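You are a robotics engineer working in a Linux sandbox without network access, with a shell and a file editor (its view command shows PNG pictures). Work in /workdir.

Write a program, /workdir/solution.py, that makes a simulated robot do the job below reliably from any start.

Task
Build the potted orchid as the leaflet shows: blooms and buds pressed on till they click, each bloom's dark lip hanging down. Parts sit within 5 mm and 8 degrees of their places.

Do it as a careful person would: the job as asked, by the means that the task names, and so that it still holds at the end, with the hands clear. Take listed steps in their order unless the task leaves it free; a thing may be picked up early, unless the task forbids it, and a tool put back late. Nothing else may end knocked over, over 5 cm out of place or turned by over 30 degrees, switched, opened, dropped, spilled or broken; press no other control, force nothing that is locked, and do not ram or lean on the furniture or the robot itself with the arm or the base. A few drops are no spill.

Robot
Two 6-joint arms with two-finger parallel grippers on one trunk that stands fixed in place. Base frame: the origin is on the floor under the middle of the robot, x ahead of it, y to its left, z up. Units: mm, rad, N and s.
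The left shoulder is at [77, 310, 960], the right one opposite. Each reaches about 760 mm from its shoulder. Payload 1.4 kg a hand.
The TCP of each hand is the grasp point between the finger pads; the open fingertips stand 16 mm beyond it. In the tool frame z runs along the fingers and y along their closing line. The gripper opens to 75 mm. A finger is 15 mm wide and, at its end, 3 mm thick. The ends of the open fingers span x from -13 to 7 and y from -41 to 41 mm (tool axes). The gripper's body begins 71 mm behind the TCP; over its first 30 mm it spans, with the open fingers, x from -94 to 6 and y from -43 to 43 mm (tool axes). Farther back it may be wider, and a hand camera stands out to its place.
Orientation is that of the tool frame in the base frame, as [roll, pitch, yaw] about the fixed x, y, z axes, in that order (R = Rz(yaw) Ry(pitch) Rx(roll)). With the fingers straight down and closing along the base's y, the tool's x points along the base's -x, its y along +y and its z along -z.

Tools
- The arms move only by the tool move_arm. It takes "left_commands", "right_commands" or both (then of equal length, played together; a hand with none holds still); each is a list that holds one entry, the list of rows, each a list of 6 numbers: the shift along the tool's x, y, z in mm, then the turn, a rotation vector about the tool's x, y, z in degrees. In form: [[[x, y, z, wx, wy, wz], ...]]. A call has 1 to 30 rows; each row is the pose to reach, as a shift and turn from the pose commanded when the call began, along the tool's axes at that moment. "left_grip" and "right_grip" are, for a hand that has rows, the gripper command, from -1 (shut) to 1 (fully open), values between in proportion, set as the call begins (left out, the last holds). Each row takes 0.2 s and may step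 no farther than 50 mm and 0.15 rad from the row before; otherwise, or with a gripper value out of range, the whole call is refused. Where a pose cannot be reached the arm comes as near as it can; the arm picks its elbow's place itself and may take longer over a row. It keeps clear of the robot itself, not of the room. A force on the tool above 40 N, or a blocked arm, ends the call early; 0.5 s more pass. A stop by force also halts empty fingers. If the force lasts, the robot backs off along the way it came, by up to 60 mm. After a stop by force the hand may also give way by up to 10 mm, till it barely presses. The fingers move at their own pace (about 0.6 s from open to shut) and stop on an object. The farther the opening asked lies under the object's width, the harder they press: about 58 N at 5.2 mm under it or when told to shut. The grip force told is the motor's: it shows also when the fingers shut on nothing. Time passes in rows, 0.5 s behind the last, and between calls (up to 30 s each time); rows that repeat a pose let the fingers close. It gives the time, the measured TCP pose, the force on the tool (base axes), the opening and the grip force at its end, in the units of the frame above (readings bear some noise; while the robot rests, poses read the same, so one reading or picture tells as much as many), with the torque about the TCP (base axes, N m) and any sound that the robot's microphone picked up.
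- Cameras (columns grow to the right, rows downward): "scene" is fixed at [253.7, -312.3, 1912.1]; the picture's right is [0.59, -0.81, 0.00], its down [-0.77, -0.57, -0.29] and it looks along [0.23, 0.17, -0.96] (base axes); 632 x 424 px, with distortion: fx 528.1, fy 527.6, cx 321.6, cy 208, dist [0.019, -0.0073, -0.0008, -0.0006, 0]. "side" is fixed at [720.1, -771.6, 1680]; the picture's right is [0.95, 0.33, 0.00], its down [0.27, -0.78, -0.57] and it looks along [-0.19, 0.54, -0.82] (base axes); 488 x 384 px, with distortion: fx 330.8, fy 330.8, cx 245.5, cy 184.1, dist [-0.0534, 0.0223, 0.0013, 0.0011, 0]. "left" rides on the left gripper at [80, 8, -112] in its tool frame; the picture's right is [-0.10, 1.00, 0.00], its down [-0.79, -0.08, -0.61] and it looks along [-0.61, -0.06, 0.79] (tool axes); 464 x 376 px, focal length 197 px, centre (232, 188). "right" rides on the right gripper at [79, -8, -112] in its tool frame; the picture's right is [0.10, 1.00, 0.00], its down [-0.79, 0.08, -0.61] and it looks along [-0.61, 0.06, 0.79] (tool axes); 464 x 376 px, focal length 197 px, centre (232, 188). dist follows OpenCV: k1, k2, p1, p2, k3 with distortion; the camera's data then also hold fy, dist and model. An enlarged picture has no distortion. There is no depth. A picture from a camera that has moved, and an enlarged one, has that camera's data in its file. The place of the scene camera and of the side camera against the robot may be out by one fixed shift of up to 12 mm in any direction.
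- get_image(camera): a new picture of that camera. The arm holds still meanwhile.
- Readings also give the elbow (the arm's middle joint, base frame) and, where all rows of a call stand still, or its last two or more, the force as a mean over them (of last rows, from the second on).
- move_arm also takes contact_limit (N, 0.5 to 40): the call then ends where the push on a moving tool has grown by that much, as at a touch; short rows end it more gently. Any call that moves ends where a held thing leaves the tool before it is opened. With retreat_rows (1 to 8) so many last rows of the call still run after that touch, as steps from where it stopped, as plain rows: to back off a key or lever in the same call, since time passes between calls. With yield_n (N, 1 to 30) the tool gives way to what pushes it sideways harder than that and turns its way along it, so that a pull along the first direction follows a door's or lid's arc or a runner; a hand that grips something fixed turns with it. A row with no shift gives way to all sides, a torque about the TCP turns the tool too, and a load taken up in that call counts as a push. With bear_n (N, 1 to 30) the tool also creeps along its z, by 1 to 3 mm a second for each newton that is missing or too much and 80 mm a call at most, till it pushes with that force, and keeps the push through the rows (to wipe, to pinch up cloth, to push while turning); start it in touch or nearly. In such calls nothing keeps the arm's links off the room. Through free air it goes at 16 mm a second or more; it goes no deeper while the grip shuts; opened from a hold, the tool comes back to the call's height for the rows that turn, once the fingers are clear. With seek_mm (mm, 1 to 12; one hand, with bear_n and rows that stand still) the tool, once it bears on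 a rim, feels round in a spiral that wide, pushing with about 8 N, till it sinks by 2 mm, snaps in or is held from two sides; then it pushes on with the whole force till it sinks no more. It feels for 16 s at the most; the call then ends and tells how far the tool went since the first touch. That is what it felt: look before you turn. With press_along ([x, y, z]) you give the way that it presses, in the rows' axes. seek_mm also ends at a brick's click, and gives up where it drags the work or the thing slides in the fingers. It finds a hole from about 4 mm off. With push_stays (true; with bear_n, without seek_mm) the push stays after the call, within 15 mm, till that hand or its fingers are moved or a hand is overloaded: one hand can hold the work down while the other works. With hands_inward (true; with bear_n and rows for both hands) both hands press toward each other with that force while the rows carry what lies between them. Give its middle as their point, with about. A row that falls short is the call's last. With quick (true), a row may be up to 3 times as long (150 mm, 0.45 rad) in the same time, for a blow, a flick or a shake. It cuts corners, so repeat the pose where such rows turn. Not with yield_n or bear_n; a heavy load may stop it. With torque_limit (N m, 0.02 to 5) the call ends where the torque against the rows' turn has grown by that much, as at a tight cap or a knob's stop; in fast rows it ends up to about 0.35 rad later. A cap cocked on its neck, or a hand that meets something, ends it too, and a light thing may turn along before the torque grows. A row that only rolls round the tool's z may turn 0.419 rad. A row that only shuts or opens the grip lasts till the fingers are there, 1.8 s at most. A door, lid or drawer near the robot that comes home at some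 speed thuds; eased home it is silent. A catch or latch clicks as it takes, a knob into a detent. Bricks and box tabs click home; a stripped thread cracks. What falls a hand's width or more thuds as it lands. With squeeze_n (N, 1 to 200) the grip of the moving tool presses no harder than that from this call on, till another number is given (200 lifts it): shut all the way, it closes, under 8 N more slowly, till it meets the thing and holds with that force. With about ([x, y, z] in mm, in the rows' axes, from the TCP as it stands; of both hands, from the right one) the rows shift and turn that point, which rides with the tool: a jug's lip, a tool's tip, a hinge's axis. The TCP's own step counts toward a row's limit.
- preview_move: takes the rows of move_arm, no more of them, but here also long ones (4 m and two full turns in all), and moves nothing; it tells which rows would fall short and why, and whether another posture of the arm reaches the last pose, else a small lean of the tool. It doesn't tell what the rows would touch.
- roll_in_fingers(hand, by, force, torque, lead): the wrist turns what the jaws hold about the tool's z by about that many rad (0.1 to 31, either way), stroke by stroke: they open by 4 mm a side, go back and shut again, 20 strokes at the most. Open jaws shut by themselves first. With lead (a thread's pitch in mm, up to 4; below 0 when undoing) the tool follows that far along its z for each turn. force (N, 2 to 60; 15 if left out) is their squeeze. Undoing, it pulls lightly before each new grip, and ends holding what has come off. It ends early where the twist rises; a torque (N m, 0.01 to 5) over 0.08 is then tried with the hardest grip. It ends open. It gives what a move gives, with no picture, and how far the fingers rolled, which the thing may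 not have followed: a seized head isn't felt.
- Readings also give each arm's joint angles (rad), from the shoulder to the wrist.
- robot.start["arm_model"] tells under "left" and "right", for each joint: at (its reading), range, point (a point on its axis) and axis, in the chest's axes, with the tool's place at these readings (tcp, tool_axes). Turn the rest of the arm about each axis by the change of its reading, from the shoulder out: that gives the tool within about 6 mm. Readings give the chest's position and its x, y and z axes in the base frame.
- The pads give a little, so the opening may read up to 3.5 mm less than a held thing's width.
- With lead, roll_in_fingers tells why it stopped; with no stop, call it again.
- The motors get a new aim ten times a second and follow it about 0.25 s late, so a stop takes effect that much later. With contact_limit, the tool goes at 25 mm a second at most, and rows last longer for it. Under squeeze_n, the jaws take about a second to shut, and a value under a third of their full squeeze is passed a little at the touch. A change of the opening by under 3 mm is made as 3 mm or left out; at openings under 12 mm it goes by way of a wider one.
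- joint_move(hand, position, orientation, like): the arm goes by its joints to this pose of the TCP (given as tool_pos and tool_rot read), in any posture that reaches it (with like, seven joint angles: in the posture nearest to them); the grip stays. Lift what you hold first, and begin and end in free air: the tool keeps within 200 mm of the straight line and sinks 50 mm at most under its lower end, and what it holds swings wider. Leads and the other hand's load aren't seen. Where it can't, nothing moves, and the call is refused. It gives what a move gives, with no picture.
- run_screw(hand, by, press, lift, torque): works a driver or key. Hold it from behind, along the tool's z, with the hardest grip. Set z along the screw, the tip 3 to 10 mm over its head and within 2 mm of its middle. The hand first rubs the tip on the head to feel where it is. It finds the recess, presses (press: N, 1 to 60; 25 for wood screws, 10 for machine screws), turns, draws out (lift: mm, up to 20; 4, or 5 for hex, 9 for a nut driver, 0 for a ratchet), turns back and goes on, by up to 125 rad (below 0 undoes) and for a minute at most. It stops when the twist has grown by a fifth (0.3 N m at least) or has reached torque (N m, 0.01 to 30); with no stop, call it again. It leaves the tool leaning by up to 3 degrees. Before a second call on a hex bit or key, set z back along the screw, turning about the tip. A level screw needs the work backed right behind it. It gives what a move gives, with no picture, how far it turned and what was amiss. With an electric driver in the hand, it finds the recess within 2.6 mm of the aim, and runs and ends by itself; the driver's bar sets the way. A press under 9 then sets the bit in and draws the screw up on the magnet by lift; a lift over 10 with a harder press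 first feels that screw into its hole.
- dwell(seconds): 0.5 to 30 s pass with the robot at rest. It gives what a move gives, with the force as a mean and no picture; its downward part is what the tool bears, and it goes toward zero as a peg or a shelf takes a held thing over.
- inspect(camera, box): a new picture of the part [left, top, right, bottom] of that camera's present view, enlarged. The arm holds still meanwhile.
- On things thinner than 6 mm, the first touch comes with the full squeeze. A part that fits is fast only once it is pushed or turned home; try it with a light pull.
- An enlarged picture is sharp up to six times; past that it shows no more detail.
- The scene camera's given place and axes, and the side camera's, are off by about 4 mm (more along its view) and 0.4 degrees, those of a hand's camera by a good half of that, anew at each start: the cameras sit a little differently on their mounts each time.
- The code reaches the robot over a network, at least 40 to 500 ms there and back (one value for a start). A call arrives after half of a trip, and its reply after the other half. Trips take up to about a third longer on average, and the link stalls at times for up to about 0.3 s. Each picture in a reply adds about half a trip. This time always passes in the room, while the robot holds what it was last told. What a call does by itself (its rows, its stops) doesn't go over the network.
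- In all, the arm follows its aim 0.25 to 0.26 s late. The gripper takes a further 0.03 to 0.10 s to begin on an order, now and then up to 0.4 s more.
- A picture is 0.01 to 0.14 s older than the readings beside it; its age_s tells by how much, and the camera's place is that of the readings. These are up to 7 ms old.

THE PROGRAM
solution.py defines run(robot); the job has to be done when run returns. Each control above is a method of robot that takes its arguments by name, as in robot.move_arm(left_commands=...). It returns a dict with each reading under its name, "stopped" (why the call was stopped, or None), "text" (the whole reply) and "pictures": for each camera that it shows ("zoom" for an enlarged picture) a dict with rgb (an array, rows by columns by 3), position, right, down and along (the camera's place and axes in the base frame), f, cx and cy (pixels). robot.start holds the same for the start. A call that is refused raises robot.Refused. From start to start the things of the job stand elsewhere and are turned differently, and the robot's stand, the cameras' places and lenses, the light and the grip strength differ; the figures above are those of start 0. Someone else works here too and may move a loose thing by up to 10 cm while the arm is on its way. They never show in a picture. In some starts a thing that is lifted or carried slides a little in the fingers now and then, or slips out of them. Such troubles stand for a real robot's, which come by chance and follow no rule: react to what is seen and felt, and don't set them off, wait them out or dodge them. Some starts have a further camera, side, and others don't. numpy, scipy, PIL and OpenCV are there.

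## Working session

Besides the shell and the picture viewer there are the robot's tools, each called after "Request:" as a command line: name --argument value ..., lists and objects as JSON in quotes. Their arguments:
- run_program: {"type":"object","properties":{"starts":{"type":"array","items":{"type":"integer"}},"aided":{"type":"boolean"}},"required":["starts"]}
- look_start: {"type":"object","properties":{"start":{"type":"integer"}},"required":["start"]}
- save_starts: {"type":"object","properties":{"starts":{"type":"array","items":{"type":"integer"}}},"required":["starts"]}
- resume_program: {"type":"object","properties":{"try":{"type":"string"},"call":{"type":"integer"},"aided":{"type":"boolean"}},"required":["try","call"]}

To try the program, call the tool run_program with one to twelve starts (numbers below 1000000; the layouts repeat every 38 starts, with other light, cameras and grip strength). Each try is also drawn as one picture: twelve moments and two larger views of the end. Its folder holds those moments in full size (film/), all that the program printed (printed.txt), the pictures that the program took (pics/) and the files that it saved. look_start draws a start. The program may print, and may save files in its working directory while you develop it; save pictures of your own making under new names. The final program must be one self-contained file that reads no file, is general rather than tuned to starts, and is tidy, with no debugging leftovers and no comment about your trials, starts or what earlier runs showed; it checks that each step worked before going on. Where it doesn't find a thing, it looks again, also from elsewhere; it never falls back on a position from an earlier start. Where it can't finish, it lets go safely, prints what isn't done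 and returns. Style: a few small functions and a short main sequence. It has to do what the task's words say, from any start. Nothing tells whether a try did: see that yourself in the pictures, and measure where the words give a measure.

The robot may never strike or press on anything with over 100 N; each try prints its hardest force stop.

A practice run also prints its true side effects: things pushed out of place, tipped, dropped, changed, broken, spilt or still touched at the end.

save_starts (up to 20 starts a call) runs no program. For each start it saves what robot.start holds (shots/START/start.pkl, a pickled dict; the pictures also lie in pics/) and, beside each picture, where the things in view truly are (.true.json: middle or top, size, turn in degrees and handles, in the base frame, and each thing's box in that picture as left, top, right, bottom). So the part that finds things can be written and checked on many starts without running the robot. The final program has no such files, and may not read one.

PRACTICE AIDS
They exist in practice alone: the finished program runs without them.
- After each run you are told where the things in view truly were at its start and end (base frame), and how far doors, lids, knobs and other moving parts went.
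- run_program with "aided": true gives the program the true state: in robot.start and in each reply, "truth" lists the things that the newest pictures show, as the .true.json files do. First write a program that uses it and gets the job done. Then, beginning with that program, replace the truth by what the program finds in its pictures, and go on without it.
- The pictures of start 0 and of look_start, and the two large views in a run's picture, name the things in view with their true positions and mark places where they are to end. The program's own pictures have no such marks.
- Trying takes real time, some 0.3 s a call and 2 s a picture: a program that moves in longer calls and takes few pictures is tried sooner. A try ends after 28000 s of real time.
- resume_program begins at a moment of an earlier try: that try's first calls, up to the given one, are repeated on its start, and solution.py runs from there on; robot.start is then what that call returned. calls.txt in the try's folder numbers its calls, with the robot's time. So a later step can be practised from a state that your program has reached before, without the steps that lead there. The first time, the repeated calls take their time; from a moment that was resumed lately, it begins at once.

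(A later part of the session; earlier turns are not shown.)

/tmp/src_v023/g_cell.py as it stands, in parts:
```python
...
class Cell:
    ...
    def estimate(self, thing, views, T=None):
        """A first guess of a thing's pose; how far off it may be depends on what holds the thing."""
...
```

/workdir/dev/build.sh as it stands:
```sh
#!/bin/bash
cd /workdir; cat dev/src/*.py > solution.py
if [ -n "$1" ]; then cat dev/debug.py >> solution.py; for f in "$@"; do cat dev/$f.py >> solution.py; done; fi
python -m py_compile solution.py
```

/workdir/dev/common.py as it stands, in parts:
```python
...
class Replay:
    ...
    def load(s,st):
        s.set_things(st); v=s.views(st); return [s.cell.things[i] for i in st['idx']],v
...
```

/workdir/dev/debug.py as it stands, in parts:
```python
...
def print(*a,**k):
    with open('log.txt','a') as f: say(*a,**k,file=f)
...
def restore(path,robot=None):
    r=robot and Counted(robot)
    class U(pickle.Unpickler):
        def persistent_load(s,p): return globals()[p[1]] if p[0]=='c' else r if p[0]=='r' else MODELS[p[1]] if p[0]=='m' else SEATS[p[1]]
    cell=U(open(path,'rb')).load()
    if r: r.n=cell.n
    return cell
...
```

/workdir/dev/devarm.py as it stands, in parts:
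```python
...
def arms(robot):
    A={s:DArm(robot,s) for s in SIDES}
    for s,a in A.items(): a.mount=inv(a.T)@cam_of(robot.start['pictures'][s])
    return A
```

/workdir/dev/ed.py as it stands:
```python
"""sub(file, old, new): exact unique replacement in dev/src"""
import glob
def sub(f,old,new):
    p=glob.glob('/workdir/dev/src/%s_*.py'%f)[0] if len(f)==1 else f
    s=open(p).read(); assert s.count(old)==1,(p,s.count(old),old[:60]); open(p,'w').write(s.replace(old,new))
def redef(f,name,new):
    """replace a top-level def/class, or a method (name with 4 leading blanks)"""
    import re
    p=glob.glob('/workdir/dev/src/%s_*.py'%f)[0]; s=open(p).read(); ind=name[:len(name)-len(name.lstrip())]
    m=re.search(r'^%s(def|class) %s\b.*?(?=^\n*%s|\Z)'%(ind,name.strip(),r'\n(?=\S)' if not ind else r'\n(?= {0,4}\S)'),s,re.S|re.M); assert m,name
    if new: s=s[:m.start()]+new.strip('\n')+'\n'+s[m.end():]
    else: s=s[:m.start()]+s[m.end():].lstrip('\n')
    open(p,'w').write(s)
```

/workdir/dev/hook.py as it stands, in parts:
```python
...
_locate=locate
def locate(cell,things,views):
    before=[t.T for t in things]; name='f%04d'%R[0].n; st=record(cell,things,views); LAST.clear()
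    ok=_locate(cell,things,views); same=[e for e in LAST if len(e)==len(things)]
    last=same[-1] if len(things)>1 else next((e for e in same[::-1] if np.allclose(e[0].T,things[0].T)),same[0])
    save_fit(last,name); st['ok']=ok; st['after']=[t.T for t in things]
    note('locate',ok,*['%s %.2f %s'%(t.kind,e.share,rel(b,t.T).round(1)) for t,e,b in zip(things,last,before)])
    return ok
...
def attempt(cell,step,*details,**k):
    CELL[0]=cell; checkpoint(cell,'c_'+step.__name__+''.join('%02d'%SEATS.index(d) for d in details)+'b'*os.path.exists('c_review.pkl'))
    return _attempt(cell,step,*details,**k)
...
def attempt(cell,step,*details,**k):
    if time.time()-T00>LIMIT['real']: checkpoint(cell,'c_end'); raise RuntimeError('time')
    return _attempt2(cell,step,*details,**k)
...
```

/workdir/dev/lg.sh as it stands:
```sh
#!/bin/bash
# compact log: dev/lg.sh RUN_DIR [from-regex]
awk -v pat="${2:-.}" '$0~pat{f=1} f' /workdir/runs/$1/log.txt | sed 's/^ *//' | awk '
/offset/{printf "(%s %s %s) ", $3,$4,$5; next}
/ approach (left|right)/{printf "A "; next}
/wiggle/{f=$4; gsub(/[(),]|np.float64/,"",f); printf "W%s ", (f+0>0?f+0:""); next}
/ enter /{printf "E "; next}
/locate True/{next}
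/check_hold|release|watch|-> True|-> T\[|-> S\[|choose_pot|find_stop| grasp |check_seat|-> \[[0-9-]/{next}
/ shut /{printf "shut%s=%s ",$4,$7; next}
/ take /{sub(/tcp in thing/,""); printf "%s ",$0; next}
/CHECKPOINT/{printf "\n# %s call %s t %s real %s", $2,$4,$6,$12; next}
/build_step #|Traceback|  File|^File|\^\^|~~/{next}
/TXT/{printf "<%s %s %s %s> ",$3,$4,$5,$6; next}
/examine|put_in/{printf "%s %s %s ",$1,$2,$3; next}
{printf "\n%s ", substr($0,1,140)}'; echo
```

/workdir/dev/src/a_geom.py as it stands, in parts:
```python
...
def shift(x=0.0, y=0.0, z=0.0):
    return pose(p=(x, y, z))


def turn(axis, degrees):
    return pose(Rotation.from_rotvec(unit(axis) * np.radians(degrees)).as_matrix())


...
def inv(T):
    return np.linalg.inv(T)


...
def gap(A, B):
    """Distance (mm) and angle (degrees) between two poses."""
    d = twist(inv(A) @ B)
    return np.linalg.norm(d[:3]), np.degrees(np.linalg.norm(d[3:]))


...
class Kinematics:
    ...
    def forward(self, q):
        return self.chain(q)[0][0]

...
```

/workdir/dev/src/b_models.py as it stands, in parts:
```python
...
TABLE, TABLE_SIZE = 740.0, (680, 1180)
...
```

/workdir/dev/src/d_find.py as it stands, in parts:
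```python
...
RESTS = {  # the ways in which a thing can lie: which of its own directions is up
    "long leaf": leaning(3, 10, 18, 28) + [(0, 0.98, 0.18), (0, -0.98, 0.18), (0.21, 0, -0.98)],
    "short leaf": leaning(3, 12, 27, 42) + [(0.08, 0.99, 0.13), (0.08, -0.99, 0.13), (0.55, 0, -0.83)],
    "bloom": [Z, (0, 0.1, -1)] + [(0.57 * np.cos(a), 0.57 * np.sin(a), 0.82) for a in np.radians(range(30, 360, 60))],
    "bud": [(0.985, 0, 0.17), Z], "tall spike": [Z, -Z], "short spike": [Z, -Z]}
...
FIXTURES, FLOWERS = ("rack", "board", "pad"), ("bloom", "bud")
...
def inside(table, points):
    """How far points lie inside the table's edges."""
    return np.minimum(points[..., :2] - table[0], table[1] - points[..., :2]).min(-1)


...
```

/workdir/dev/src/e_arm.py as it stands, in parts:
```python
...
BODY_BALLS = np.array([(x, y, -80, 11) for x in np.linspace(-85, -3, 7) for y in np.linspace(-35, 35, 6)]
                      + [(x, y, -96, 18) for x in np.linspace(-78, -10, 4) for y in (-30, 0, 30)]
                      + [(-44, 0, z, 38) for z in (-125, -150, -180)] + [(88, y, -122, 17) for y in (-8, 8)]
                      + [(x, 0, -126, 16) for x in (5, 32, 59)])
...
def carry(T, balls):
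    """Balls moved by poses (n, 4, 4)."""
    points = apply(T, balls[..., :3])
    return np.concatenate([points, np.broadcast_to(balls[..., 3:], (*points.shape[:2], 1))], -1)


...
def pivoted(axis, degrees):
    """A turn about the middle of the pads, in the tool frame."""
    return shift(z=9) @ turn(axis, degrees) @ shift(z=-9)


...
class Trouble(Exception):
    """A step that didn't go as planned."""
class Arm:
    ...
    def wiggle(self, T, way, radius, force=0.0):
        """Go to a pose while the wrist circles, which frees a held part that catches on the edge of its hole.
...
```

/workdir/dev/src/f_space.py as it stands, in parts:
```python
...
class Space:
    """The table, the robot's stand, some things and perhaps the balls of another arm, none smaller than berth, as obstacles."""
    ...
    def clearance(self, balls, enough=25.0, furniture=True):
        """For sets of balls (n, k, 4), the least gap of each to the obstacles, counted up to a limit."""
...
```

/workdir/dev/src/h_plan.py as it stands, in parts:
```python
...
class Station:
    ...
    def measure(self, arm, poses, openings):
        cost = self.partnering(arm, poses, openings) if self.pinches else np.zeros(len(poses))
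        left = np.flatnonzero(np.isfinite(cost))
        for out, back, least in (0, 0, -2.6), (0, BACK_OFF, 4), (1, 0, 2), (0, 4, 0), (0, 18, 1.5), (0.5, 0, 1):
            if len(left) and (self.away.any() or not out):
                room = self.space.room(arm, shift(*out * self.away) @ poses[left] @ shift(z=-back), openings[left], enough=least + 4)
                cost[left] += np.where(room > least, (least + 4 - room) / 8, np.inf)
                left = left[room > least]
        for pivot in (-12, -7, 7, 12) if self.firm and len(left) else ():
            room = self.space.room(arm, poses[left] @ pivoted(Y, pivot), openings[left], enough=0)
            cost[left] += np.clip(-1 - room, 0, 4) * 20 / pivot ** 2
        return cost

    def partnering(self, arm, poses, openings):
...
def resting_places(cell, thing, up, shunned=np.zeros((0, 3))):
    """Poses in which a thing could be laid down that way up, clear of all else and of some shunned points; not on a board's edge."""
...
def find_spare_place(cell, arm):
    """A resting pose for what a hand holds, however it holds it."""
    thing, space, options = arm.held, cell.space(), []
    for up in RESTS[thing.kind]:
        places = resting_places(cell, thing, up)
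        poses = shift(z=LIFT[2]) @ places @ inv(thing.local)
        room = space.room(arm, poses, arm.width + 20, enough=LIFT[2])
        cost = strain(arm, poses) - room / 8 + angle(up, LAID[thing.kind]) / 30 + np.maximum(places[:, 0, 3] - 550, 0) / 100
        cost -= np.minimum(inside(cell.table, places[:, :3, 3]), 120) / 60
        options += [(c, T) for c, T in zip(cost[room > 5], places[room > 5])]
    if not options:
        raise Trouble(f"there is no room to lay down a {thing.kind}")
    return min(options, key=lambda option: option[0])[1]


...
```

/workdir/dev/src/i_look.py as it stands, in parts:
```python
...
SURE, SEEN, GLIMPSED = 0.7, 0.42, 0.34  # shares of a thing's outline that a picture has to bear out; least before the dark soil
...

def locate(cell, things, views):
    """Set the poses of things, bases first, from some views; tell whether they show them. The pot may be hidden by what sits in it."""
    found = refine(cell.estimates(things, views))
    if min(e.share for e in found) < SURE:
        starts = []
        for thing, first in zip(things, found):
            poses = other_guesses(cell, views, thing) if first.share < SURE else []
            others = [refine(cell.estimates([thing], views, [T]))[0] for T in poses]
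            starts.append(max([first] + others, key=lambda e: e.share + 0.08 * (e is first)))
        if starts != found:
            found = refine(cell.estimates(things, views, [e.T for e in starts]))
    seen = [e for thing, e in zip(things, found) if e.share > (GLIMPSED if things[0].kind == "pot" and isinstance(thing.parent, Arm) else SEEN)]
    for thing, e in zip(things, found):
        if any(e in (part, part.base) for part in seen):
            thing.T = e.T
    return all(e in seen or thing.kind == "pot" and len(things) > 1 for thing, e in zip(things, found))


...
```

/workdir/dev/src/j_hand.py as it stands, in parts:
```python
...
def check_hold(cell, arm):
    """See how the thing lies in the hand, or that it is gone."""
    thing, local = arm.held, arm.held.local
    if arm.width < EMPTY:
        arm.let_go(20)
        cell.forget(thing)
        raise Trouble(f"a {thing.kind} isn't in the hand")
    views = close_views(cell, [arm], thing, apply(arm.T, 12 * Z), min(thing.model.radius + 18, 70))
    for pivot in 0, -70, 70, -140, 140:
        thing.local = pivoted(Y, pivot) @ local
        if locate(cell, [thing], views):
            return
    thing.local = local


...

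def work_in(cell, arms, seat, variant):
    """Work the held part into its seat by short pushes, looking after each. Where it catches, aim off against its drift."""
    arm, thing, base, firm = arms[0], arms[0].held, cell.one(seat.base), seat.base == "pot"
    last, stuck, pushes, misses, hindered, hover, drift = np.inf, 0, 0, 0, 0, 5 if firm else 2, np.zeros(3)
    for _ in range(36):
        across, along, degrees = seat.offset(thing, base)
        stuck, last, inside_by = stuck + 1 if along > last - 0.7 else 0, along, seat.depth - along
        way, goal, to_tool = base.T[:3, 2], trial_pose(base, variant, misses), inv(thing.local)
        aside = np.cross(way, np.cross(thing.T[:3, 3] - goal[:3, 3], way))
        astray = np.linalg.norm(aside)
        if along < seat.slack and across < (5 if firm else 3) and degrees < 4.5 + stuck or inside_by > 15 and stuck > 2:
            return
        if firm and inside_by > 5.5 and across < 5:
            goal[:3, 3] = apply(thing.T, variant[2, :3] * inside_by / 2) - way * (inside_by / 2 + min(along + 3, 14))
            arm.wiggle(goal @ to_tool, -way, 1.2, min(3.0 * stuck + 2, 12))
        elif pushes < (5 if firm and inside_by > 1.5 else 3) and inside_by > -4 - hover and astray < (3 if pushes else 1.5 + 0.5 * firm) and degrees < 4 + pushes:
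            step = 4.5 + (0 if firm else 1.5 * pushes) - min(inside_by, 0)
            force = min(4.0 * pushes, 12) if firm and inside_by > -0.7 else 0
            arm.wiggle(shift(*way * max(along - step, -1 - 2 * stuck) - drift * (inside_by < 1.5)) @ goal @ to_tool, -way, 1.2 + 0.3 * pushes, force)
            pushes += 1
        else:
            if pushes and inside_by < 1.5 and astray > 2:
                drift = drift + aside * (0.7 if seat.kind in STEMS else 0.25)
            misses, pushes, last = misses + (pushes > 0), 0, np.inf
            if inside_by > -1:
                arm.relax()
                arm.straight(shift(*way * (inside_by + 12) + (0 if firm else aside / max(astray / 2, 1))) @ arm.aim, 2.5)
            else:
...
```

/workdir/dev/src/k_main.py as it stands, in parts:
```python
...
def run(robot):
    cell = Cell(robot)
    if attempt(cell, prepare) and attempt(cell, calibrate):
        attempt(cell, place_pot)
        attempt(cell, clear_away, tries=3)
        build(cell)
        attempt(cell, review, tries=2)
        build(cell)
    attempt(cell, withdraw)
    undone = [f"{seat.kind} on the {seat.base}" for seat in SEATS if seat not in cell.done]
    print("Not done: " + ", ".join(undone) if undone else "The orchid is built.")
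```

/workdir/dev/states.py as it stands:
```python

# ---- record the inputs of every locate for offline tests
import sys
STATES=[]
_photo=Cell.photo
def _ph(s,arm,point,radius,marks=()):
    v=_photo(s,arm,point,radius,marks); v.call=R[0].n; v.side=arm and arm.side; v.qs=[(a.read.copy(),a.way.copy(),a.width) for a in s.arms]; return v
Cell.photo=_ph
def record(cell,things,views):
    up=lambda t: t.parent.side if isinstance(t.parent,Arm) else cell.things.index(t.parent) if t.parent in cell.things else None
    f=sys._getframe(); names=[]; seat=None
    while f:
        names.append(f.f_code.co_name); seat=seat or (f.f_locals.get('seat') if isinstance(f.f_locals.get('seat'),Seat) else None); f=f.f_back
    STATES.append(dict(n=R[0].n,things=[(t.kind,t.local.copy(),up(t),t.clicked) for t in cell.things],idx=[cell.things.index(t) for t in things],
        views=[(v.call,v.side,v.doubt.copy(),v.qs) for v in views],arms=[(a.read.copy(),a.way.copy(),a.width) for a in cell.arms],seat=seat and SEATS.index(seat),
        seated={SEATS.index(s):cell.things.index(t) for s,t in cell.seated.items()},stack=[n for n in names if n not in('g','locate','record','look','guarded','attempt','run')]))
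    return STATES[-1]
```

View /tmp/m.png

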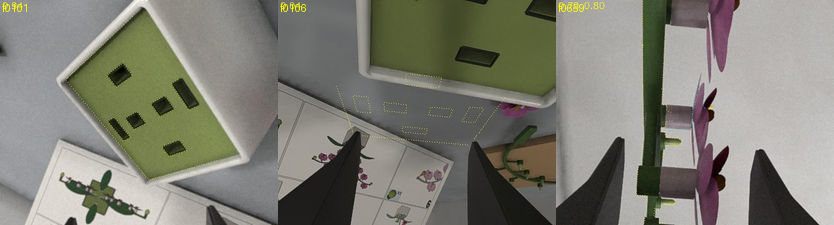

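```bash
cd /workdir; grep -H "TROUBLE.*isn't where it was" runs/*/log.txt | sed 's/runs\///; s/\/log.txt: */ /; s/TROUBLE//; s/isn.t where it was//' | tr '\n' ';' | cut -c1-2500; echo; grep -n "def sighted_shift" -A32 dev/src/c_vision.py; grep -n "def slide" -A25 dev/src/c_vision.py
```

```text
033_start7 [1225|2610]  a bloom ;038_start11 [326|850]  a short leaf ;038_start11 [523|1307]  a short leaf ;038_start9 [1106|2257]  a bloom ;040_start10 [100|252]  the pot ;040_start10 [234|530]  a short leaf ;040_start10 [259|560]  a short leaf ;040_start10 [2023|3818]  a bud ;041_start0 [118|344]  the pot ;041_start0 [364|958]  a long leaf ;041_start14 [98|254]  the pot ;041_start6 [725|1635]  a short spike ;042_start23 [502|971]  a long leaf ;042_start23 [735|1382]  a long leaf ;042_start23 [918|1692]  a short leaf ;042_start23 [933|1722]  a short leaf ;042_start23 [991|1814]  a short leaf ;043_start21 [402|1066]  the pot ;043_start21 [451|1211]  the pot ;043_start21 [474|1286]  the pot ;043_start21 [497|1360]  the pot ;045_start24 [106|301]  the pot ;

301:def sighted_shift(view, parts, reach=20):
302-    """How far to the right and down (mm) some (model, pose) pairs about a view's focus are seen from where they should be."""
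303-    radius = min(view.shape[1] / 2 / view.scale(view.focus), 90)
304-    seen, stencil = view.crop(view.focus, radius, 1.3), view.crop(view.focus, radius + reach, 1.3)
305-    pieces = [(apply(T, model.vertices[piece]), colour) for model, T in parts for piece, colour in model.pieces]
306-    names, labels = [None, *COLOURS], np.zeros(stencil.shape, np.uint8)
307-    for points, colour in sorted(pieces, key=lambda piece: -view.distance(piece[0]).mean()):
308-        if view.distance(points).min() > 30:
309-            pixels = np.round(np.clip(stencil.project(points), -4000, 4000) * 16).astype(np.int32)
310-            cv2.fillConvexPoly(labels, cv2.convexHull(pixels), names.index(colour) if colour in names else 0, shift=4)
311-    blind, places = grow(seen.hidden.astype(np.uint8), 3) > 0, np.indices(np.subtract(stencil.shape, seen.shape) + 1)[::-1].T
312-    shifts, score = (stencil.project(view.focus) - seen.project(view.focus) - places) / stencil.scale(view.focus), 10.0
313-    for i in np.unique(labels[labels > 0]):
314-        edges = np.where(blind, 0, seen.colour(names[i]) - cv2.GaussianBlur(seen.colour(names[i]), (0, 0), 4))
315-        score += cv2.matchTemplate((labels == i).astype(np.float32), edges, cv2.TM_CCORR).T
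316-    return shifts.reshape(-1, 2)[np.argmax(score * (1 - 0.3 * np.sum(shifts ** 2, 2) / reach ** 2))]
271:def slide(view, model, T, reach_mm, twists=(0,)):
272-    """The pose whose silhouette matches best among those shifted across the line of sight and turned about it."""
273-    middle = apply(T, model.middle)
274-    sight, scale = unit(middle - view.camera[:3, 3]), view.scale(middle)
275-    k = min(1.0, 1.2 / scale)
276-    pad = int(reach_mm * scale * k) + 2
277-
278-    def small(image):
279-        return cv2.resize(image.astype(np.float32), None, fx=k, fy=k, interpolation=cv2.INTER_AREA)
280-
281-    seen = {c: cv2.copyMakeBorder(small(np.where(view.depth < view.distance(middle), 0, view.colour(c) - 0.3)), pad, pad, pad, pad, cv2.BORDER_CONSTANT, value=0)
282-            for c in model.colours}
283-    far = np.hypot(*np.mgrid[-pad:pad + 1, -pad:pad + 1]) / pad
284-    best = (-np.inf, T)
285-    for degrees in twists:
286-        U = shift(*middle) @ turn(sight, degrees) @ shift(*-middle) @ T
287-        total = 0
288-        for c in model.colours:
289-            mask = small(view.paint(model, U, c))
290-            ring = cv2.dilate(mask, np.ones((5, 5), np.uint8)) - mask
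291-            total = total + cv2.matchTemplate(seen[c], mask - 0.5 * ring, cv2.TM_CCORR) / np.sqrt(mask.sum() + 20)
292-        total = total * (1 - 0.2 * far ** 2)
293-        row, col = np.unravel_index(np.argmax(total), total.shape)
294-        if total[row, col] > best[0]:
295-            ray = view.ray(view.project(middle) + (np.array([col, row]) - pad) / k)
296-            eye, swing = view.camera[:3, 3], np.cross(sight, ray)
```

```bash
cd /workdir; export OMP_NUM_THREADS=1 OPENBLAS_NUM_THREADS=1; python - <<'E'
import sys; sys.path.insert(0,'dev')
from ed import *
sub('i','def locate(cell, things, views):','def locate(cell, things, views, least=SEEN):')
sub('i','isinstance(thing.parent, Arm) else SEEN)]','isinstance(thing.parent, Arm) else least)]')
sub('j','''        if locate(cell, [thing], views):
            return
    thing.local = local''','''        if locate(cell, [thing], views, 0.62 if pivot else SEEN):
            return
    thing.local = local''')
sub('h','''    """A resting pose for what a hand holds, however it holds it."""
    thing, space, options = arm.held, cell.space(), []
    for up in RESTS[thing.kind]:
''','''    """A resting pose for what a hand holds, however it holds it; failing that, any pose on the table that the hand gets to."""
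    thing, space, options = arm.held, cell.space(), []
    anyhow = [(turn(Y, tilt) @ thing.local)[2, :3] * -1 for tilt in (10, 30)]
    for up, unsteady in [(up, 0) for up in RESTS[thing.kind]] + [(up, 20) for up in anyhow]:
''')
sub('h','''        cost -= np.minimum(inside(cell.table, places[:, :3, 3]), 120) / 60''','''        cost += unsteady - np.minimum(inside(cell.table, places[:, :3, 3]), 120) / 60''')
sub('h','''            cost[left] += np.clip(-1 - room, 0, 4) * 20 / pivot ** 2
        return cost
''','''            cost[left] += np.clip(-1 - room, 0, 4) * 20 / pivot ** 2
        return cost + self.firm * np.maximum(TABLE + 110 - (poses @ arm.mount)[:, 2, 3], 0) / 60
''')
sub('j','''def work_in(cell''','''def off_the_table(cell, arm, P, most):
    """A tool pose, turned about the pads by up to so many degrees if the hand's camera would come down on the table."""
    poses = P @ np.array([pivoted(Y, degrees) for degrees in range(0, most + 1, 2)])
    room = Space(cell.table, [t for t in cell.things if t.kind in FIXTURES]).clearance(carry(poses, BODY_BALLS), 4)
    if room.max() < -2:
        raise Trouble(f"the {arm.held.kind} has turned too far in the hand")
    return poses[room.argmax()]


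def work_in(cell''')
sub('j','''            arm.wiggle(goal @ to_tool, -way, 1.2, min(3.0 * stuck + 2, 12))''','''            arm.wiggle(off_the_table(cell, arm, goal @ to_tool, 30), -way, 1.2, min(3.0 * stuck + 2, 12))''')
sub('j','''            arm.wiggle(shift(*way * max(along - step, -1 - 2 * stuck) - drift * (inside_by < 1.5)) @ goal @ to_tool, -way, 1.2 + 0.3 * pushes, force)
''','''            goal = shift(*way * max(along - step, -1 - 2 * stuck) - drift * (inside_by < 1.5)) @ goal
            arm.wiggle(off_the_table(cell, arm, goal @ to_tool, 2), -way, 1.2 + 0.3 * pushes, force)
''')
sub('k','attempt(cell, place_pot)','attempt(cell, place_pot, tries=12)')
E
grep -n "estimate.each" dev/src/*.py dev/debug.py dev/hook.py dev/states.py; grep -n "def level" -A6 dev/src/*.py | head -12; cat dev/off.py; cat > dev/f35.py <<'E'
exec(open('/workdir/dev/common.py').read())
cell=restore('/workdir/runs/045_start58/c_end.pkl')
arm=next(a for a in cell.arms if a.held); print(arm.side,inv(arm.held.local))
T=find_spare_place(cell,arm); P=T@inv(arm.held.local); print(P, 'cam',(P@arm.mount)[:3,3])
for tilt in (10,30,-10,-30):
    up=(turn(Y,tilt)@arm.held.local)[2,:3]*-1
    pl=resting_places(cell,arm.held,up); poses=shift(z=35)@pl@inv(arm.held.local); print(tilt,'cam z',(poses[0]@arm.mount)[2,3],(cell.space().room(arm,poses,arm.width+20,enough=35)>5).sum(),len(pl))
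TR=pickle.load(open('/workdir/runs/045_start58/trace.pkl','rb'))
for n,side,aims,read,w,F in TR:
    if n in (325,328,332):
        P=cell.arms[1].kin.forward(read+cell.arms[1].offsets)
        for dz,most in (0,2),(-4.5,2),(-14,30):
            try: print(n,dz,gap(shift(z=dz)@P,off_the_table(cell,arm,shift(z=dz)@P,most)))
            except Trouble as e: print(n,dz,e)
E
python dev/f35.py
```

```text
dev/src/c_vision.py:258:        estimate.each = [(edge.hits.sum(), len(edge.hits)) for key, edge in edges.items() if key[0] == i]
dev/src/d_find.py:53:def level(up, yaw=0.0):
dev/src/d_find.py-54-    """The turn that brings a thing's own direction up to the vertical."""
dev/src/d_find.py-55-    up = unit(up)
dev/src/d_find.py-56-    return turn(Z, yaw) @ (turn(np.cross(up, Z), angle(up, Z)) if up[2] > -0.9999 else turn(Y, 180))
dev/src/d_find.py-57-
dev/src/d_find.py-58-
dev/src/d_find.py-59-def ground(things, points, margin=0.0):
exec(open('/workdir/dev/common.py').read())
class FakeRobot:
    def __init__(s,n): s.start=pickle.load(open(f'/workdir/shots/{n}/start.pkl','rb'))
def offline(n):
    if n>=20:
        cell=restore(sorted(glob.glob(f'/workdir/runs/*_start{n}/c_place_pot.pkl'))[0])
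        for a in cell.arms: a.read=a.goal=PARKS[0].copy(); a.tried=[]; a.setbacks=[]
        cell.place=None
        return cell
    cell=Cell(FakeRobot(n)); L,cell.table=pickle.load(open(f'/workdir/dev/layout{n}.pkl','rb')); cell.things=[Thing(k,T) for k,T in L]
    for t in cell.things:
        if t.kind in STEMS:
            m=t.middle; R=frame(Z,t.T[:3,0]); t.T=settle(t.kind,shift(*m)@R@shift(*-t.model.middle),cell.things)
    for a in cell.arms: a.read=a.goal=PARKS[0].copy()
    return cell

def cached_place(cell,n):
    p=f'/tmp/place{n}{sys.argv[0][-6:-3]}.pkl'
    if not os.path.exists(p): pickle.dump(choose_pot_place(cell),open(p,'wb'))
    return pickle.load(open(p,'rb'))
right [[ 0.9  -0.01  0.44 -6.01]
 [ 0.02  1.   -0.02  0.26]
 [-0.44  0.03  0.9  10.04]
 [ 0.    0.    0.    1.  ]]
[[   0.23    0.97    0.13  471.22]
 [   0.84   -0.26    0.48 -300.99]
 [   0.5     0.     -0.87  764.52]
 [   0.      0.      0.      1.  ]] cam [ 466.29 -286.1   902.19]
10 cam z 925.8948758674511 204 2500
30 cam z 929.1934986052595 94 2500
-10 cam z 889.6180255181865 255 2500
-30 cam z 849.4950417287273 276 2500
325 0 (np.float64(0.31414331587088057), np.float64(1.9999999999980003))
325 -4.5 (np.float64(0.3141433158708804), np.float64(1.9999999999980003))
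325 -14 (np.float64(1.2556165273930038), np.float64(7.999999999992001))
328 0 (np.float64(0.31414331587088046), np.float64(1.9999999999979994))
328 -4.5 the bud has turned too far in the hand
328 -14 (np.float64(1.5688033694563523), np.float64(9.999999999989999))
332 0 (np.float64(0.31414331587076677), np.float64(1.9999999999980003))
332 -4.5 the bud has turned too far in the hand
332 -14 (np.float64(1.5688033694564651), np.float64(9.99999999999))
```

```bash
cd /workdir; export OMP_NUM_THREADS=1 OPENBLAS_NUM_THREADS=1; python - <<'E'
import sys; sys.path.insert(0,'dev')
from ed import *
sub('h','anyhow = [(turn(Y, tilt) @ thing.local)[2, :3] * -1 for tilt in (10, 30)]','anyhow = [-(turn(Y, -tilt) @ thing.local)[2, :3] for tilt in (10, 30)]')
redef('j','off_the_table','''
def off_the_table(cell, arm, P, inside_by):
    """A tool pose, turned about the pads if the hand's camera would come down on the table: the deeper the held part is in, the farther."""
    poses = P @ np.array([pivoted(Y, degrees) for degrees in np.arange(0, 3 + 2.5 * max(inside_by, 0), 2)])
    room = Space(cell.table, [t for t in cell.things if t.kind in FIXTURES]).clearance(carry(poses, BODY_BALLS), 4)
    if room.max() < -3:
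        raise Trouble(f"the {arm.held.kind} has turned too far in the hand")
    return poses[room.argmax()]
''')
sub('j','off_the_table(cell, arm, goal @ to_tool, 30)','off_the_table(cell, arm, goal @ to_tool, inside_by)')
sub('j','off_the_table(cell, arm, goal @ to_tool, 2)','off_the_table(cell, arm, goal @ to_tool, inside_by)')
sub('c','''        estimate.each = [(edge.hits.sum(), len(edge.hits)) for key, edge in edges.items() if key[0] == i]\n''','')
E
sed -n 250,262p dev/src/c_vision.py; dev/build.sh states hook; cp -r dev/src dev/src046
```

```text
                pull[rows] += b
            steps = [untwist(v) for v in np.linalg.solve(information, pull).reshape(-1, 6)]
            for estimate, step in zip(estimates, steps):
                estimate.T = estimate.T @ step
                for view, move in zip(estimate.views, steps[len(estimates):]):
                    view.camera = view.camera @ move
    for i, estimate in enumerate(estimates):
        hits = np.concatenate([edge.hits for key, edge in edges.items() if key[0] == i] + [np.zeros(6)])
        estimate.share, estimate.covariance = hits.mean(), inv(information)[6 * i:6 * i + 6, 6 * i:6 * i + 6]
    return estimates


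def leeway(T, mm, degrees, about=(0, 0, 0)):
```

Request:
run_program --starts '[25,26,27,28]'

```text
start 25: the program ran to its end; ended at 215 s after 72 calls; force stops 0; side effects: orchid short bloom0 is still touched; picture: runs/046_start25/film.png
truly, at the start (base frame, mm): orchid pot middle [578.0, -44.0, 779.0], turned 82.0 degrees; long orchid leaf middle [316.0, -30.0, 750.0], turned 178.0 degrees; long orchid leaf middle [375.0, 102.0, 770.0], turned 0.0 degrees; short orchid leaf middle [466.0, 4.0, 749.0], turned 77.0 degrees; short orchid leaf middle [355.0, -102.0, 770.0], turned 0.0 degrees; tall flower spike middle [714.0, 361.0, 758.0], turned -76.0 degrees; short flower spike middle [522.0, -293.0, 759.0], turned -134.0 degrees; orchid bloom middle [297.0, 164.0, 749.0], turned 101.0 degrees; orchid bloom middle [571.0, 83.0, 749.0], turned -75.0 degrees; orchid bloom middle [272.0, 407.0, 749.0], turned 97.0 degrees; orchid bloom middle [487.0, 96.0, 749.0], turned -171.0 degrees; orchid bloom middle [389.0, 259.0, 757.0], turned 132.0 degrees; orchid bloom middle [397.0, 332.0, 757.0], turned -135.0 degrees; orchid bud middle [325.0, 368.0, 755.0], turned -170.0 degrees; orchid bloom middle [441.0, -76.0, 749.0], turned -131.0 degrees; orchid bloom middle [358.0, -276.0, 757.0], turned 143.0 degrees
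truly, at the end (base frame, mm): orchid pot middle [578.0, -44.0, 779.0], turned 82.0 degrees; long orchid leaf middle [316.0, -30.0, 750.0], turned 178.0 degrees; long orchid leaf middle [375.0, 102.0, 770.0], turned 0.0 degrees; short orchid leaf middle [466.0, 4.0, 749.0], turned 77.0 degrees; short orchid leaf middle [355.0, -102.0, 770.0], turned 0.0 degrees; tall flower spike middle [714.0, 361.0, 758.0], turned -76.0 degrees; short flower spike middle [522.0, -293.0, 759.0], turned -134.0 degrees; orchid bloom middle [297.0, 164.0, 749.0], turned 101.0 degrees; orchid bloom middle [571.0, 83.0, 749.0], turned -75.0 degrees; orchid bloom middle [272.0, 407.0, 749.0], turned 97.0 degrees; orchid bloom middle [487.0, 96.0, 749.0], turned -171.0 degrees; orchid bloom middle [389.0, 259.0, 757.0], turned 132.0 degrees; orchid bloom middle [397.0, 332.0, 757.0], turned -135.0 degrees; orchid bud middle [325.0, 368.0, 755.0], turned -170.0 degrees; orchid bloom middle [439.0, -74.0, 783.0], turned -131.0 degrees; orchid bloom middle [358.0, -276.0, 757.0], turned 143.0 degrees
^^^^^^^^^^^^^^^^^
  File "solution.py", line 2899, in g
    r=f(*a,**k)
  File "solution.py", line 2362, in move_aside
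    elif arm := pick_up(cell, thing, stopover):
                ~~~~~~~^^^^^^^^^^^^^^^^^^^^^^^
  File "solution.py", line 2299, in pick_up
    check_hold(cell, arm)
    ~~~~~~~~~~^^^^^^^^^^^
  File "solution.py", line 2899, in g
    r=f(*a,**k)
  File "solution.py", line 2259, in check_hold
    if locate(cell, [thing], views, 0.62 if pivot else SEEN):
       ~~~~~~^^^^^^^^^^^^^^^^^^^^^^^^^^^^^^^^^^^^^^^^^^^^^^^
TypeError: locate() takes 3 positional arguments but 4 were given

done 0 troubles 0 calls 72 t 215.1 pics 32 cpu 96 real 262

start 26: the program ran to its end; ended at 205 s after 72 calls; force stops 0; side effects: orchid leaf3 is still touched; picture: runs/046_start26/film.png
truly, at the start (base frame, mm): orchid pot middle [647.0, -43.0, 779.0], turned -90.0 degrees; long orchid leaf middle [501.0, -52.0, 762.0], turned 180.0 degrees; long orchid leaf middle [475.0, 52.0, 770.0], turned 0.0 degrees; short orchid leaf middle [375.0, -30.0, 749.0], turned -95.0 degrees; short orchid leaf middle [455.0, -152.0, 770.0], turned 0.0 degrees; tall flower spike middle [687.0, 279.0, 759.0], turned -29.0 degrees; short flower spike middle [616.0, -338.0, 759.0], turned -166.0 degrees; orchid bloom middle [427.0, 126.0, 757.0], turned -85.0 degrees; orchid bloom middle [426.0, 457.0, 749.0], turned 148.0 degrees; orchid bloom middle [391.0, 201.0, 749.0], turned -132.0 degrees; orchid bloom middle [494.0, 206.0, 757.0], turned -35.0 degrees; orchid bloom middle [414.0, 274.0, 757.0], turned -75.0 degrees; orchid bloom middle [488.0, 280.0, 757.0], turned -130.0 degrees; orchid bud middle [520.0, 445.0, 747.0], turned 132.0 degrees; orchid bloom middle [388.0, -227.0, 757.0], turned -90.0 degrees; orchid bloom middle [571.0, -167.0, 749.0], turned -37.0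 degrees
truly, at the end (base frame, mm): orchid pot middle [647.0, -43.0, 779.0], turned -90.0 degrees; long orchid leaf middle [501.0, -52.0, 762.0], turned 180.0 degrees; long orchid leaf middle [475.0, 52.0, 770.0], turned 0.0 degrees; short orchid leaf middle [375.0, -30.0, 749.0], turned -95.0 degrees; short orchid leaf middle [456.0, -152.0, 804.0], turned 0.0 degrees; tall flower spike middle [687.0, 279.0, 759.0], turned -29.0 degrees; short flower spike middle [616.0, -338.0, 759.0], turned -166.0 degrees; orchid bloom middle [427.0, 126.0, 757.0], turned -85.0 degrees; orchid bloom middle [426.0, 457.0, 749.0], turned 148.0 degrees; orchid bloom middle [391.0, 201.0, 749.0], turned -132.0 degrees; orchid bloom middle [494.0, 206.0, 757.0], turned -35.0 degrees; orchid bloom middle [414.0, 274.0, 757.0], turned -75.0 degrees; orchid bloom middle [488.0, 280.0, 757.0], turned -130.0 degrees; orchid bud middle [520.0, 445.0, 747.0], turned 132.0 degrees; orchid bloom middle [388.0, -227.0, 757.0], turned -90.0 degrees; orchid bloom middle [571.0, -167.0, 749.0], turned -37.0 degrees
^^^^^^^^^^^^^^^^^
  File "solution.py", line 2899, in g
    r=f(*a,**k)
  File "solution.py", line 2362, in move_aside
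    elif arm := pick_up(cell, thing, stopover):
                ~~~~~~~^^^^^^^^^^^^^^^^^^^^^^^
  File "solution.py", line 2299, in pick_up
    check_hold(cell, arm)
    ~~~~~~~~~~^^^^^^^^^^^
  File "solution.py", line 2899, in g
    r=f(*a,**k)
  File "solution.py", line 2259, in check_hold
    if locate(cell, [thing], views, 0.62 if pivot else SEEN):
       ~~~~~~^^^^^^^^^^^^^^^^^^^^^^^^^^^^^^^^^^^^^^^^^^^^^^^
TypeError: locate() takes 3 positional arguments but 4 were given

done 0 troubles 0 calls 72 t 204.4 pics 33 cpu 231 real 391

start 27: the program ran to its end; ended at 219 s after 83 calls; force stops 0; side effects: orchid leaf0 is still touched; picture: runs/046_start27/film.png
truly, at the start (base frame, mm): orchid pot middle [602.0, 110.0, 779.0], turned 172.0 degrees; long orchid leaf middle [406.0, 12.0, 770.0], turned -1.0 degrees; long orchid leaf middle [408.0, 148.0, 770.0], turned -1.0 degrees; short orchid leaf middle [387.0, 80.0, 770.0], turned -1.0 degrees; short orchid leaf middle [385.0, -56.0, 770.0], turned -1.0 degrees; tall flower spike middle [615.0, 467.0, 759.0], turned 6.0 degrees; short flower spike middle [612.0, -95.0, 747.0], turned -3.0 degrees; orchid bloom middle [358.0, 237.0, 757.0], turned -61.0 degrees; orchid bloom middle [432.0, 469.0, 757.0], turned -146.0 degrees; orchid bloom middle [373.0, 308.0, 757.0], turned -110.0 degrees; orchid bloom middle [447.0, 308.0, 757.0], turned -40.0 degrees; orchid bloom middle [345.0, 406.0, 750.0], turned -73.0 degrees; orchid bloom middle [447.0, 382.0, 757.0], turned -135.0 degrees; orchid bud middle [345.0, 523.0, 747.0], turned -114.0 degrees; orchid bloom middle [513.0, -296.0, 751.0], turned 42.0 degrees; orchid bloom middle [447.0, -134.0, 757.0], turned -55.0 degrees
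truly, at the end (base frame, mm): orchid pot middle [602.0, 110.0, 779.0], turned 172.0 degrees; long orchid leaf middle [406.0, 12.0, 803.0], turned -1.0 degrees; long orchid leaf middle [409.0, 148.0, 770.0], turned -1.0 degrees; short orchid leaf middle [387.0, 80.0, 770.0], turned -1.0 degrees; short orchid leaf middle [385.0, -56.0, 770.0], turned -1.0 degrees; tall flower spike middle [615.0, 467.0, 759.0], turned 6.0 degrees; short flower spike middle [612.0, -95.0, 747.0], turned -3.0 degrees; orchid bloom middle [358.0, 237.0, 757.0], turned -61.0 degrees; orchid bloom middle [432.0, 469.0, 757.0], turned -146.0 degrees; orchid bloom middle [373.0, 308.0, 757.0], turned -110.0 degrees; orchid bloom middle [447.0, 308.0, 757.0], turned -40.0 degrees; orchid bloom middle [345.0, 406.0, 750.0], turned -73.0 degrees; orchid bloom middle [447.0, 382.0, 757.0], turned -135.0 degrees; orchid bud middle [345.0, 523.0, 747.0], turned -114.0 degrees; orchid bloom middle [513.0, -296.0, 751.0], turned 42.0 degrees; orchid bloom middle [447.0, -134.0, 757.0], turned -55.0 degrees
^^^^^^^^^^^^^^^^^
  File "solution.py", line 2899, in g
    r=f(*a,**k)
  File "solution.py", line 2362, in move_aside
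    elif arm := pick_up(cell, thing, stopover):
                ~~~~~~~^^^^^^^^^^^^^^^^^^^^^^^
  File "solution.py", line 2299, in pick_up
    check_hold(cell, arm)
    ~~~~~~~~~~^^^^^^^^^^^
  File "solution.py", line 2899, in g
    r=f(*a,**k)
  File "solution.py", line 2259, in check_hold
    if locate(cell, [thing], views, 0.62 if pivot else SEEN):
       ~~~~~~^^^^^^^^^^^^^^^^^^^^^^^^^^^^^^^^^^^^^^^^^^^^^^^
TypeError: locate() takes 3 positional arguments but 4 were given

done 0 troubles 0 calls 83 t 217.9 pics 42 cpu 75 real 240

start 28: the program ran to its end; ended at 381 s after 117 calls; force stops 0; side effects: orchid leaf3 is still touched; picture: runs/046_start28/film.png
truly, at the start (base frame, mm): orchid pot middle [657.0, -69.0, 779.0], turned -86.0 degrees; long orchid leaf middle [475.0, -34.0, 770.0], turned 0.0 degrees; long orchid leaf middle [372.0, 21.0, 750.0], turned -93.0 degrees; short orchid leaf middle [455.0, 34.0, 770.0], turned 0.0 degrees; short orchid leaf middle [455.0, -102.0, 770.0], turned 0.0 degrees; tall flower spike middle [630.0, 344.0, 759.0], turned -28.0 degrees; short flower spike middle [635.0, -273.0, 759.0], turned -134.0 degrees; orchid bloom middle [448.0, 181.0, 757.0], turned -86.0 degrees; orchid bloom middle [549.0, 92.0, 749.0], turned -178.0 degrees; orchid bloom middle [387.0, 299.0, 749.0], turned 170.0 degrees; orchid bloom middle [517.0, 260.0, 757.0], turned -36.0 degrees; orchid bloom middle [448.0, 383.0, 757.0], turned 100.0 degrees; orchid bloom middle [441.0, 510.0, 749.0], turned -126.0 degrees; orchid bud middle [390.0, 394.0, 747.0], turned 87.0 degrees; orchid bloom middle [385.0, -325.0, 757.0], turned 9.0 degrees; orchid bloom middle [483.0, -173.0, 757.0], turned -60.0 degrees
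truly, at the end (base frame, mm): orchid pot middle [715.0, -114.0, 779.0], turned -83.0 degrees; long orchid leaf middle [475.0, -32.0, 770.0], turned 0.0 degrees; long orchid leaf middle [372.0, 21.0, 750.0], turned -93.0 degrees; short orchid leaf middle [455.0, 36.0, 770.0], turned 0.0 degrees; short orchid leaf middle [455.0, -100.0, 804.0], turned 0.0 degrees; tall flower spike middle [630.0, 344.0, 759.0], turned -28.0 degrees; short flower spike middle [635.0, -273.0, 759.0], turned -134.0 degrees; orchid bloom middle [448.0, 181.0, 757.0], turned -86.0 degrees; orchid bloom middle [549.0, 92.0, 749.0], turned -178.0 degrees; orchid bloom middle [387.0, 299.0, 749.0], turned 170.0 degrees; orchid bloom middle [517.0, 260.0, 757.0], turned -36.0 degrees; orchid bloom middle [448.0, 383.0, 757.0], turned 100.0 degrees; orchid bloom middle [441.0, 510.0, 749.0], turned -126.0 degrees; orchid bud middle [390.0, 394.0, 747.0], turned 87.0 degrees; orchid bloom middle [385.0, -325.0, 757.0], turned 9.0 degrees; orchid bloom middle [483.0, -173.0, 757.0], turned -60.0 degrees
^^^^^^^^^^^^^^^^^
  File "solution.py", line 2899, in g
    r=f(*a,**k)
  File "solution.py", line 2362, in move_aside
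    elif arm := pick_up(cell, thing, stopover):
                ~~~~~~~^^^^^^^^^^^^^^^^^^^^^^^
  File "solution.py", line 2299, in pick_up
    check_hold(cell, arm)
    ~~~~~~~~~~^^^^^^^^^^^
  File "solution.py", line 2899, in g
    r=f(*a,**k)
  File "solution.py", line 2259, in check_hold
    if locate(cell, [thing], views, 0.62 if pivot else SEEN):
       ~~~~~~^^^^^^^^^^^^^^^^^^^^^^^^^^^^^^^^^^^^^^^^^^^^^^^
TypeError: locate() takes 3 positional arguments but 4 were given

done 0 troubles 1 calls 117 t 378.9 pics 56 cpu 142 real 378
```

```bash
cd /workdir; sed -i 's/^def locate(cell,things,views):/def locate(cell,things,views,*more):/; s/ok=_locate(cell,things,views);/ok=_locate(cell,things,views,*more);/' dev/hook.py; grep -n "more" dev/hook.py | cut -c1-80; dev/build.sh states hook; dev/lg.sh 046_start28 | cut -c1-250 | head -30
```

```text
35:def locate(cell,things,views,*more):
37:    ok=_locate(cell,things,views,*more); same=[e for e in LAST if len(e)==len

# c_prepare call 0 t 0 real 0
[2|10] search 
# c_calibrate call 11 t 10 real 24
[11|10] calibrate 
[43|126] TROUBLE the left camera doesn't find the pot 
calibrate: the left camera doesn't find the pot 
[43|126] free_hands 
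[45|135] search 
[54|135] calibrate 
# c_place_pot call 104 t 322 real 245
[104|322] place_pot 
[104|322] clear_away 
[104|322] move_aside short leaf@[ 465 -105  768] S[ 453. -353.  742.] [104|322] examine right A E shut35=13.1 [114|375] take right short leaf  [-10.2   0.9  42.1] z [ 0.74  0.   -0.67] y [-0.01  1.    0.  ] tilt 44 
[114|375] lift right 
[115|378] comes_along right rack@[442  -1 754] 
[116|378] -> False cpu 0.1 
try: f(*a) 
attempt(cell, place_pot, tries=12) 
return _attempt2(cell,step,*details,**k) 
return _attempt(cell,step,*details,**k) 
step(cell, *details) 
r=f(*a,**k) 
clear_away(cell, np.concatenate([track, *ahead])) 
r=f(*a,**k) 
r=f(*a,**k) 
elif arm := pick_up(cell, thing, stopover): 
r=f(*a,**k) 
if locate(cell, [thing], views, 0.62 if pivot else SEEN): 
TypeError: locate() takes 3 positional arguments but 4 were given 
```

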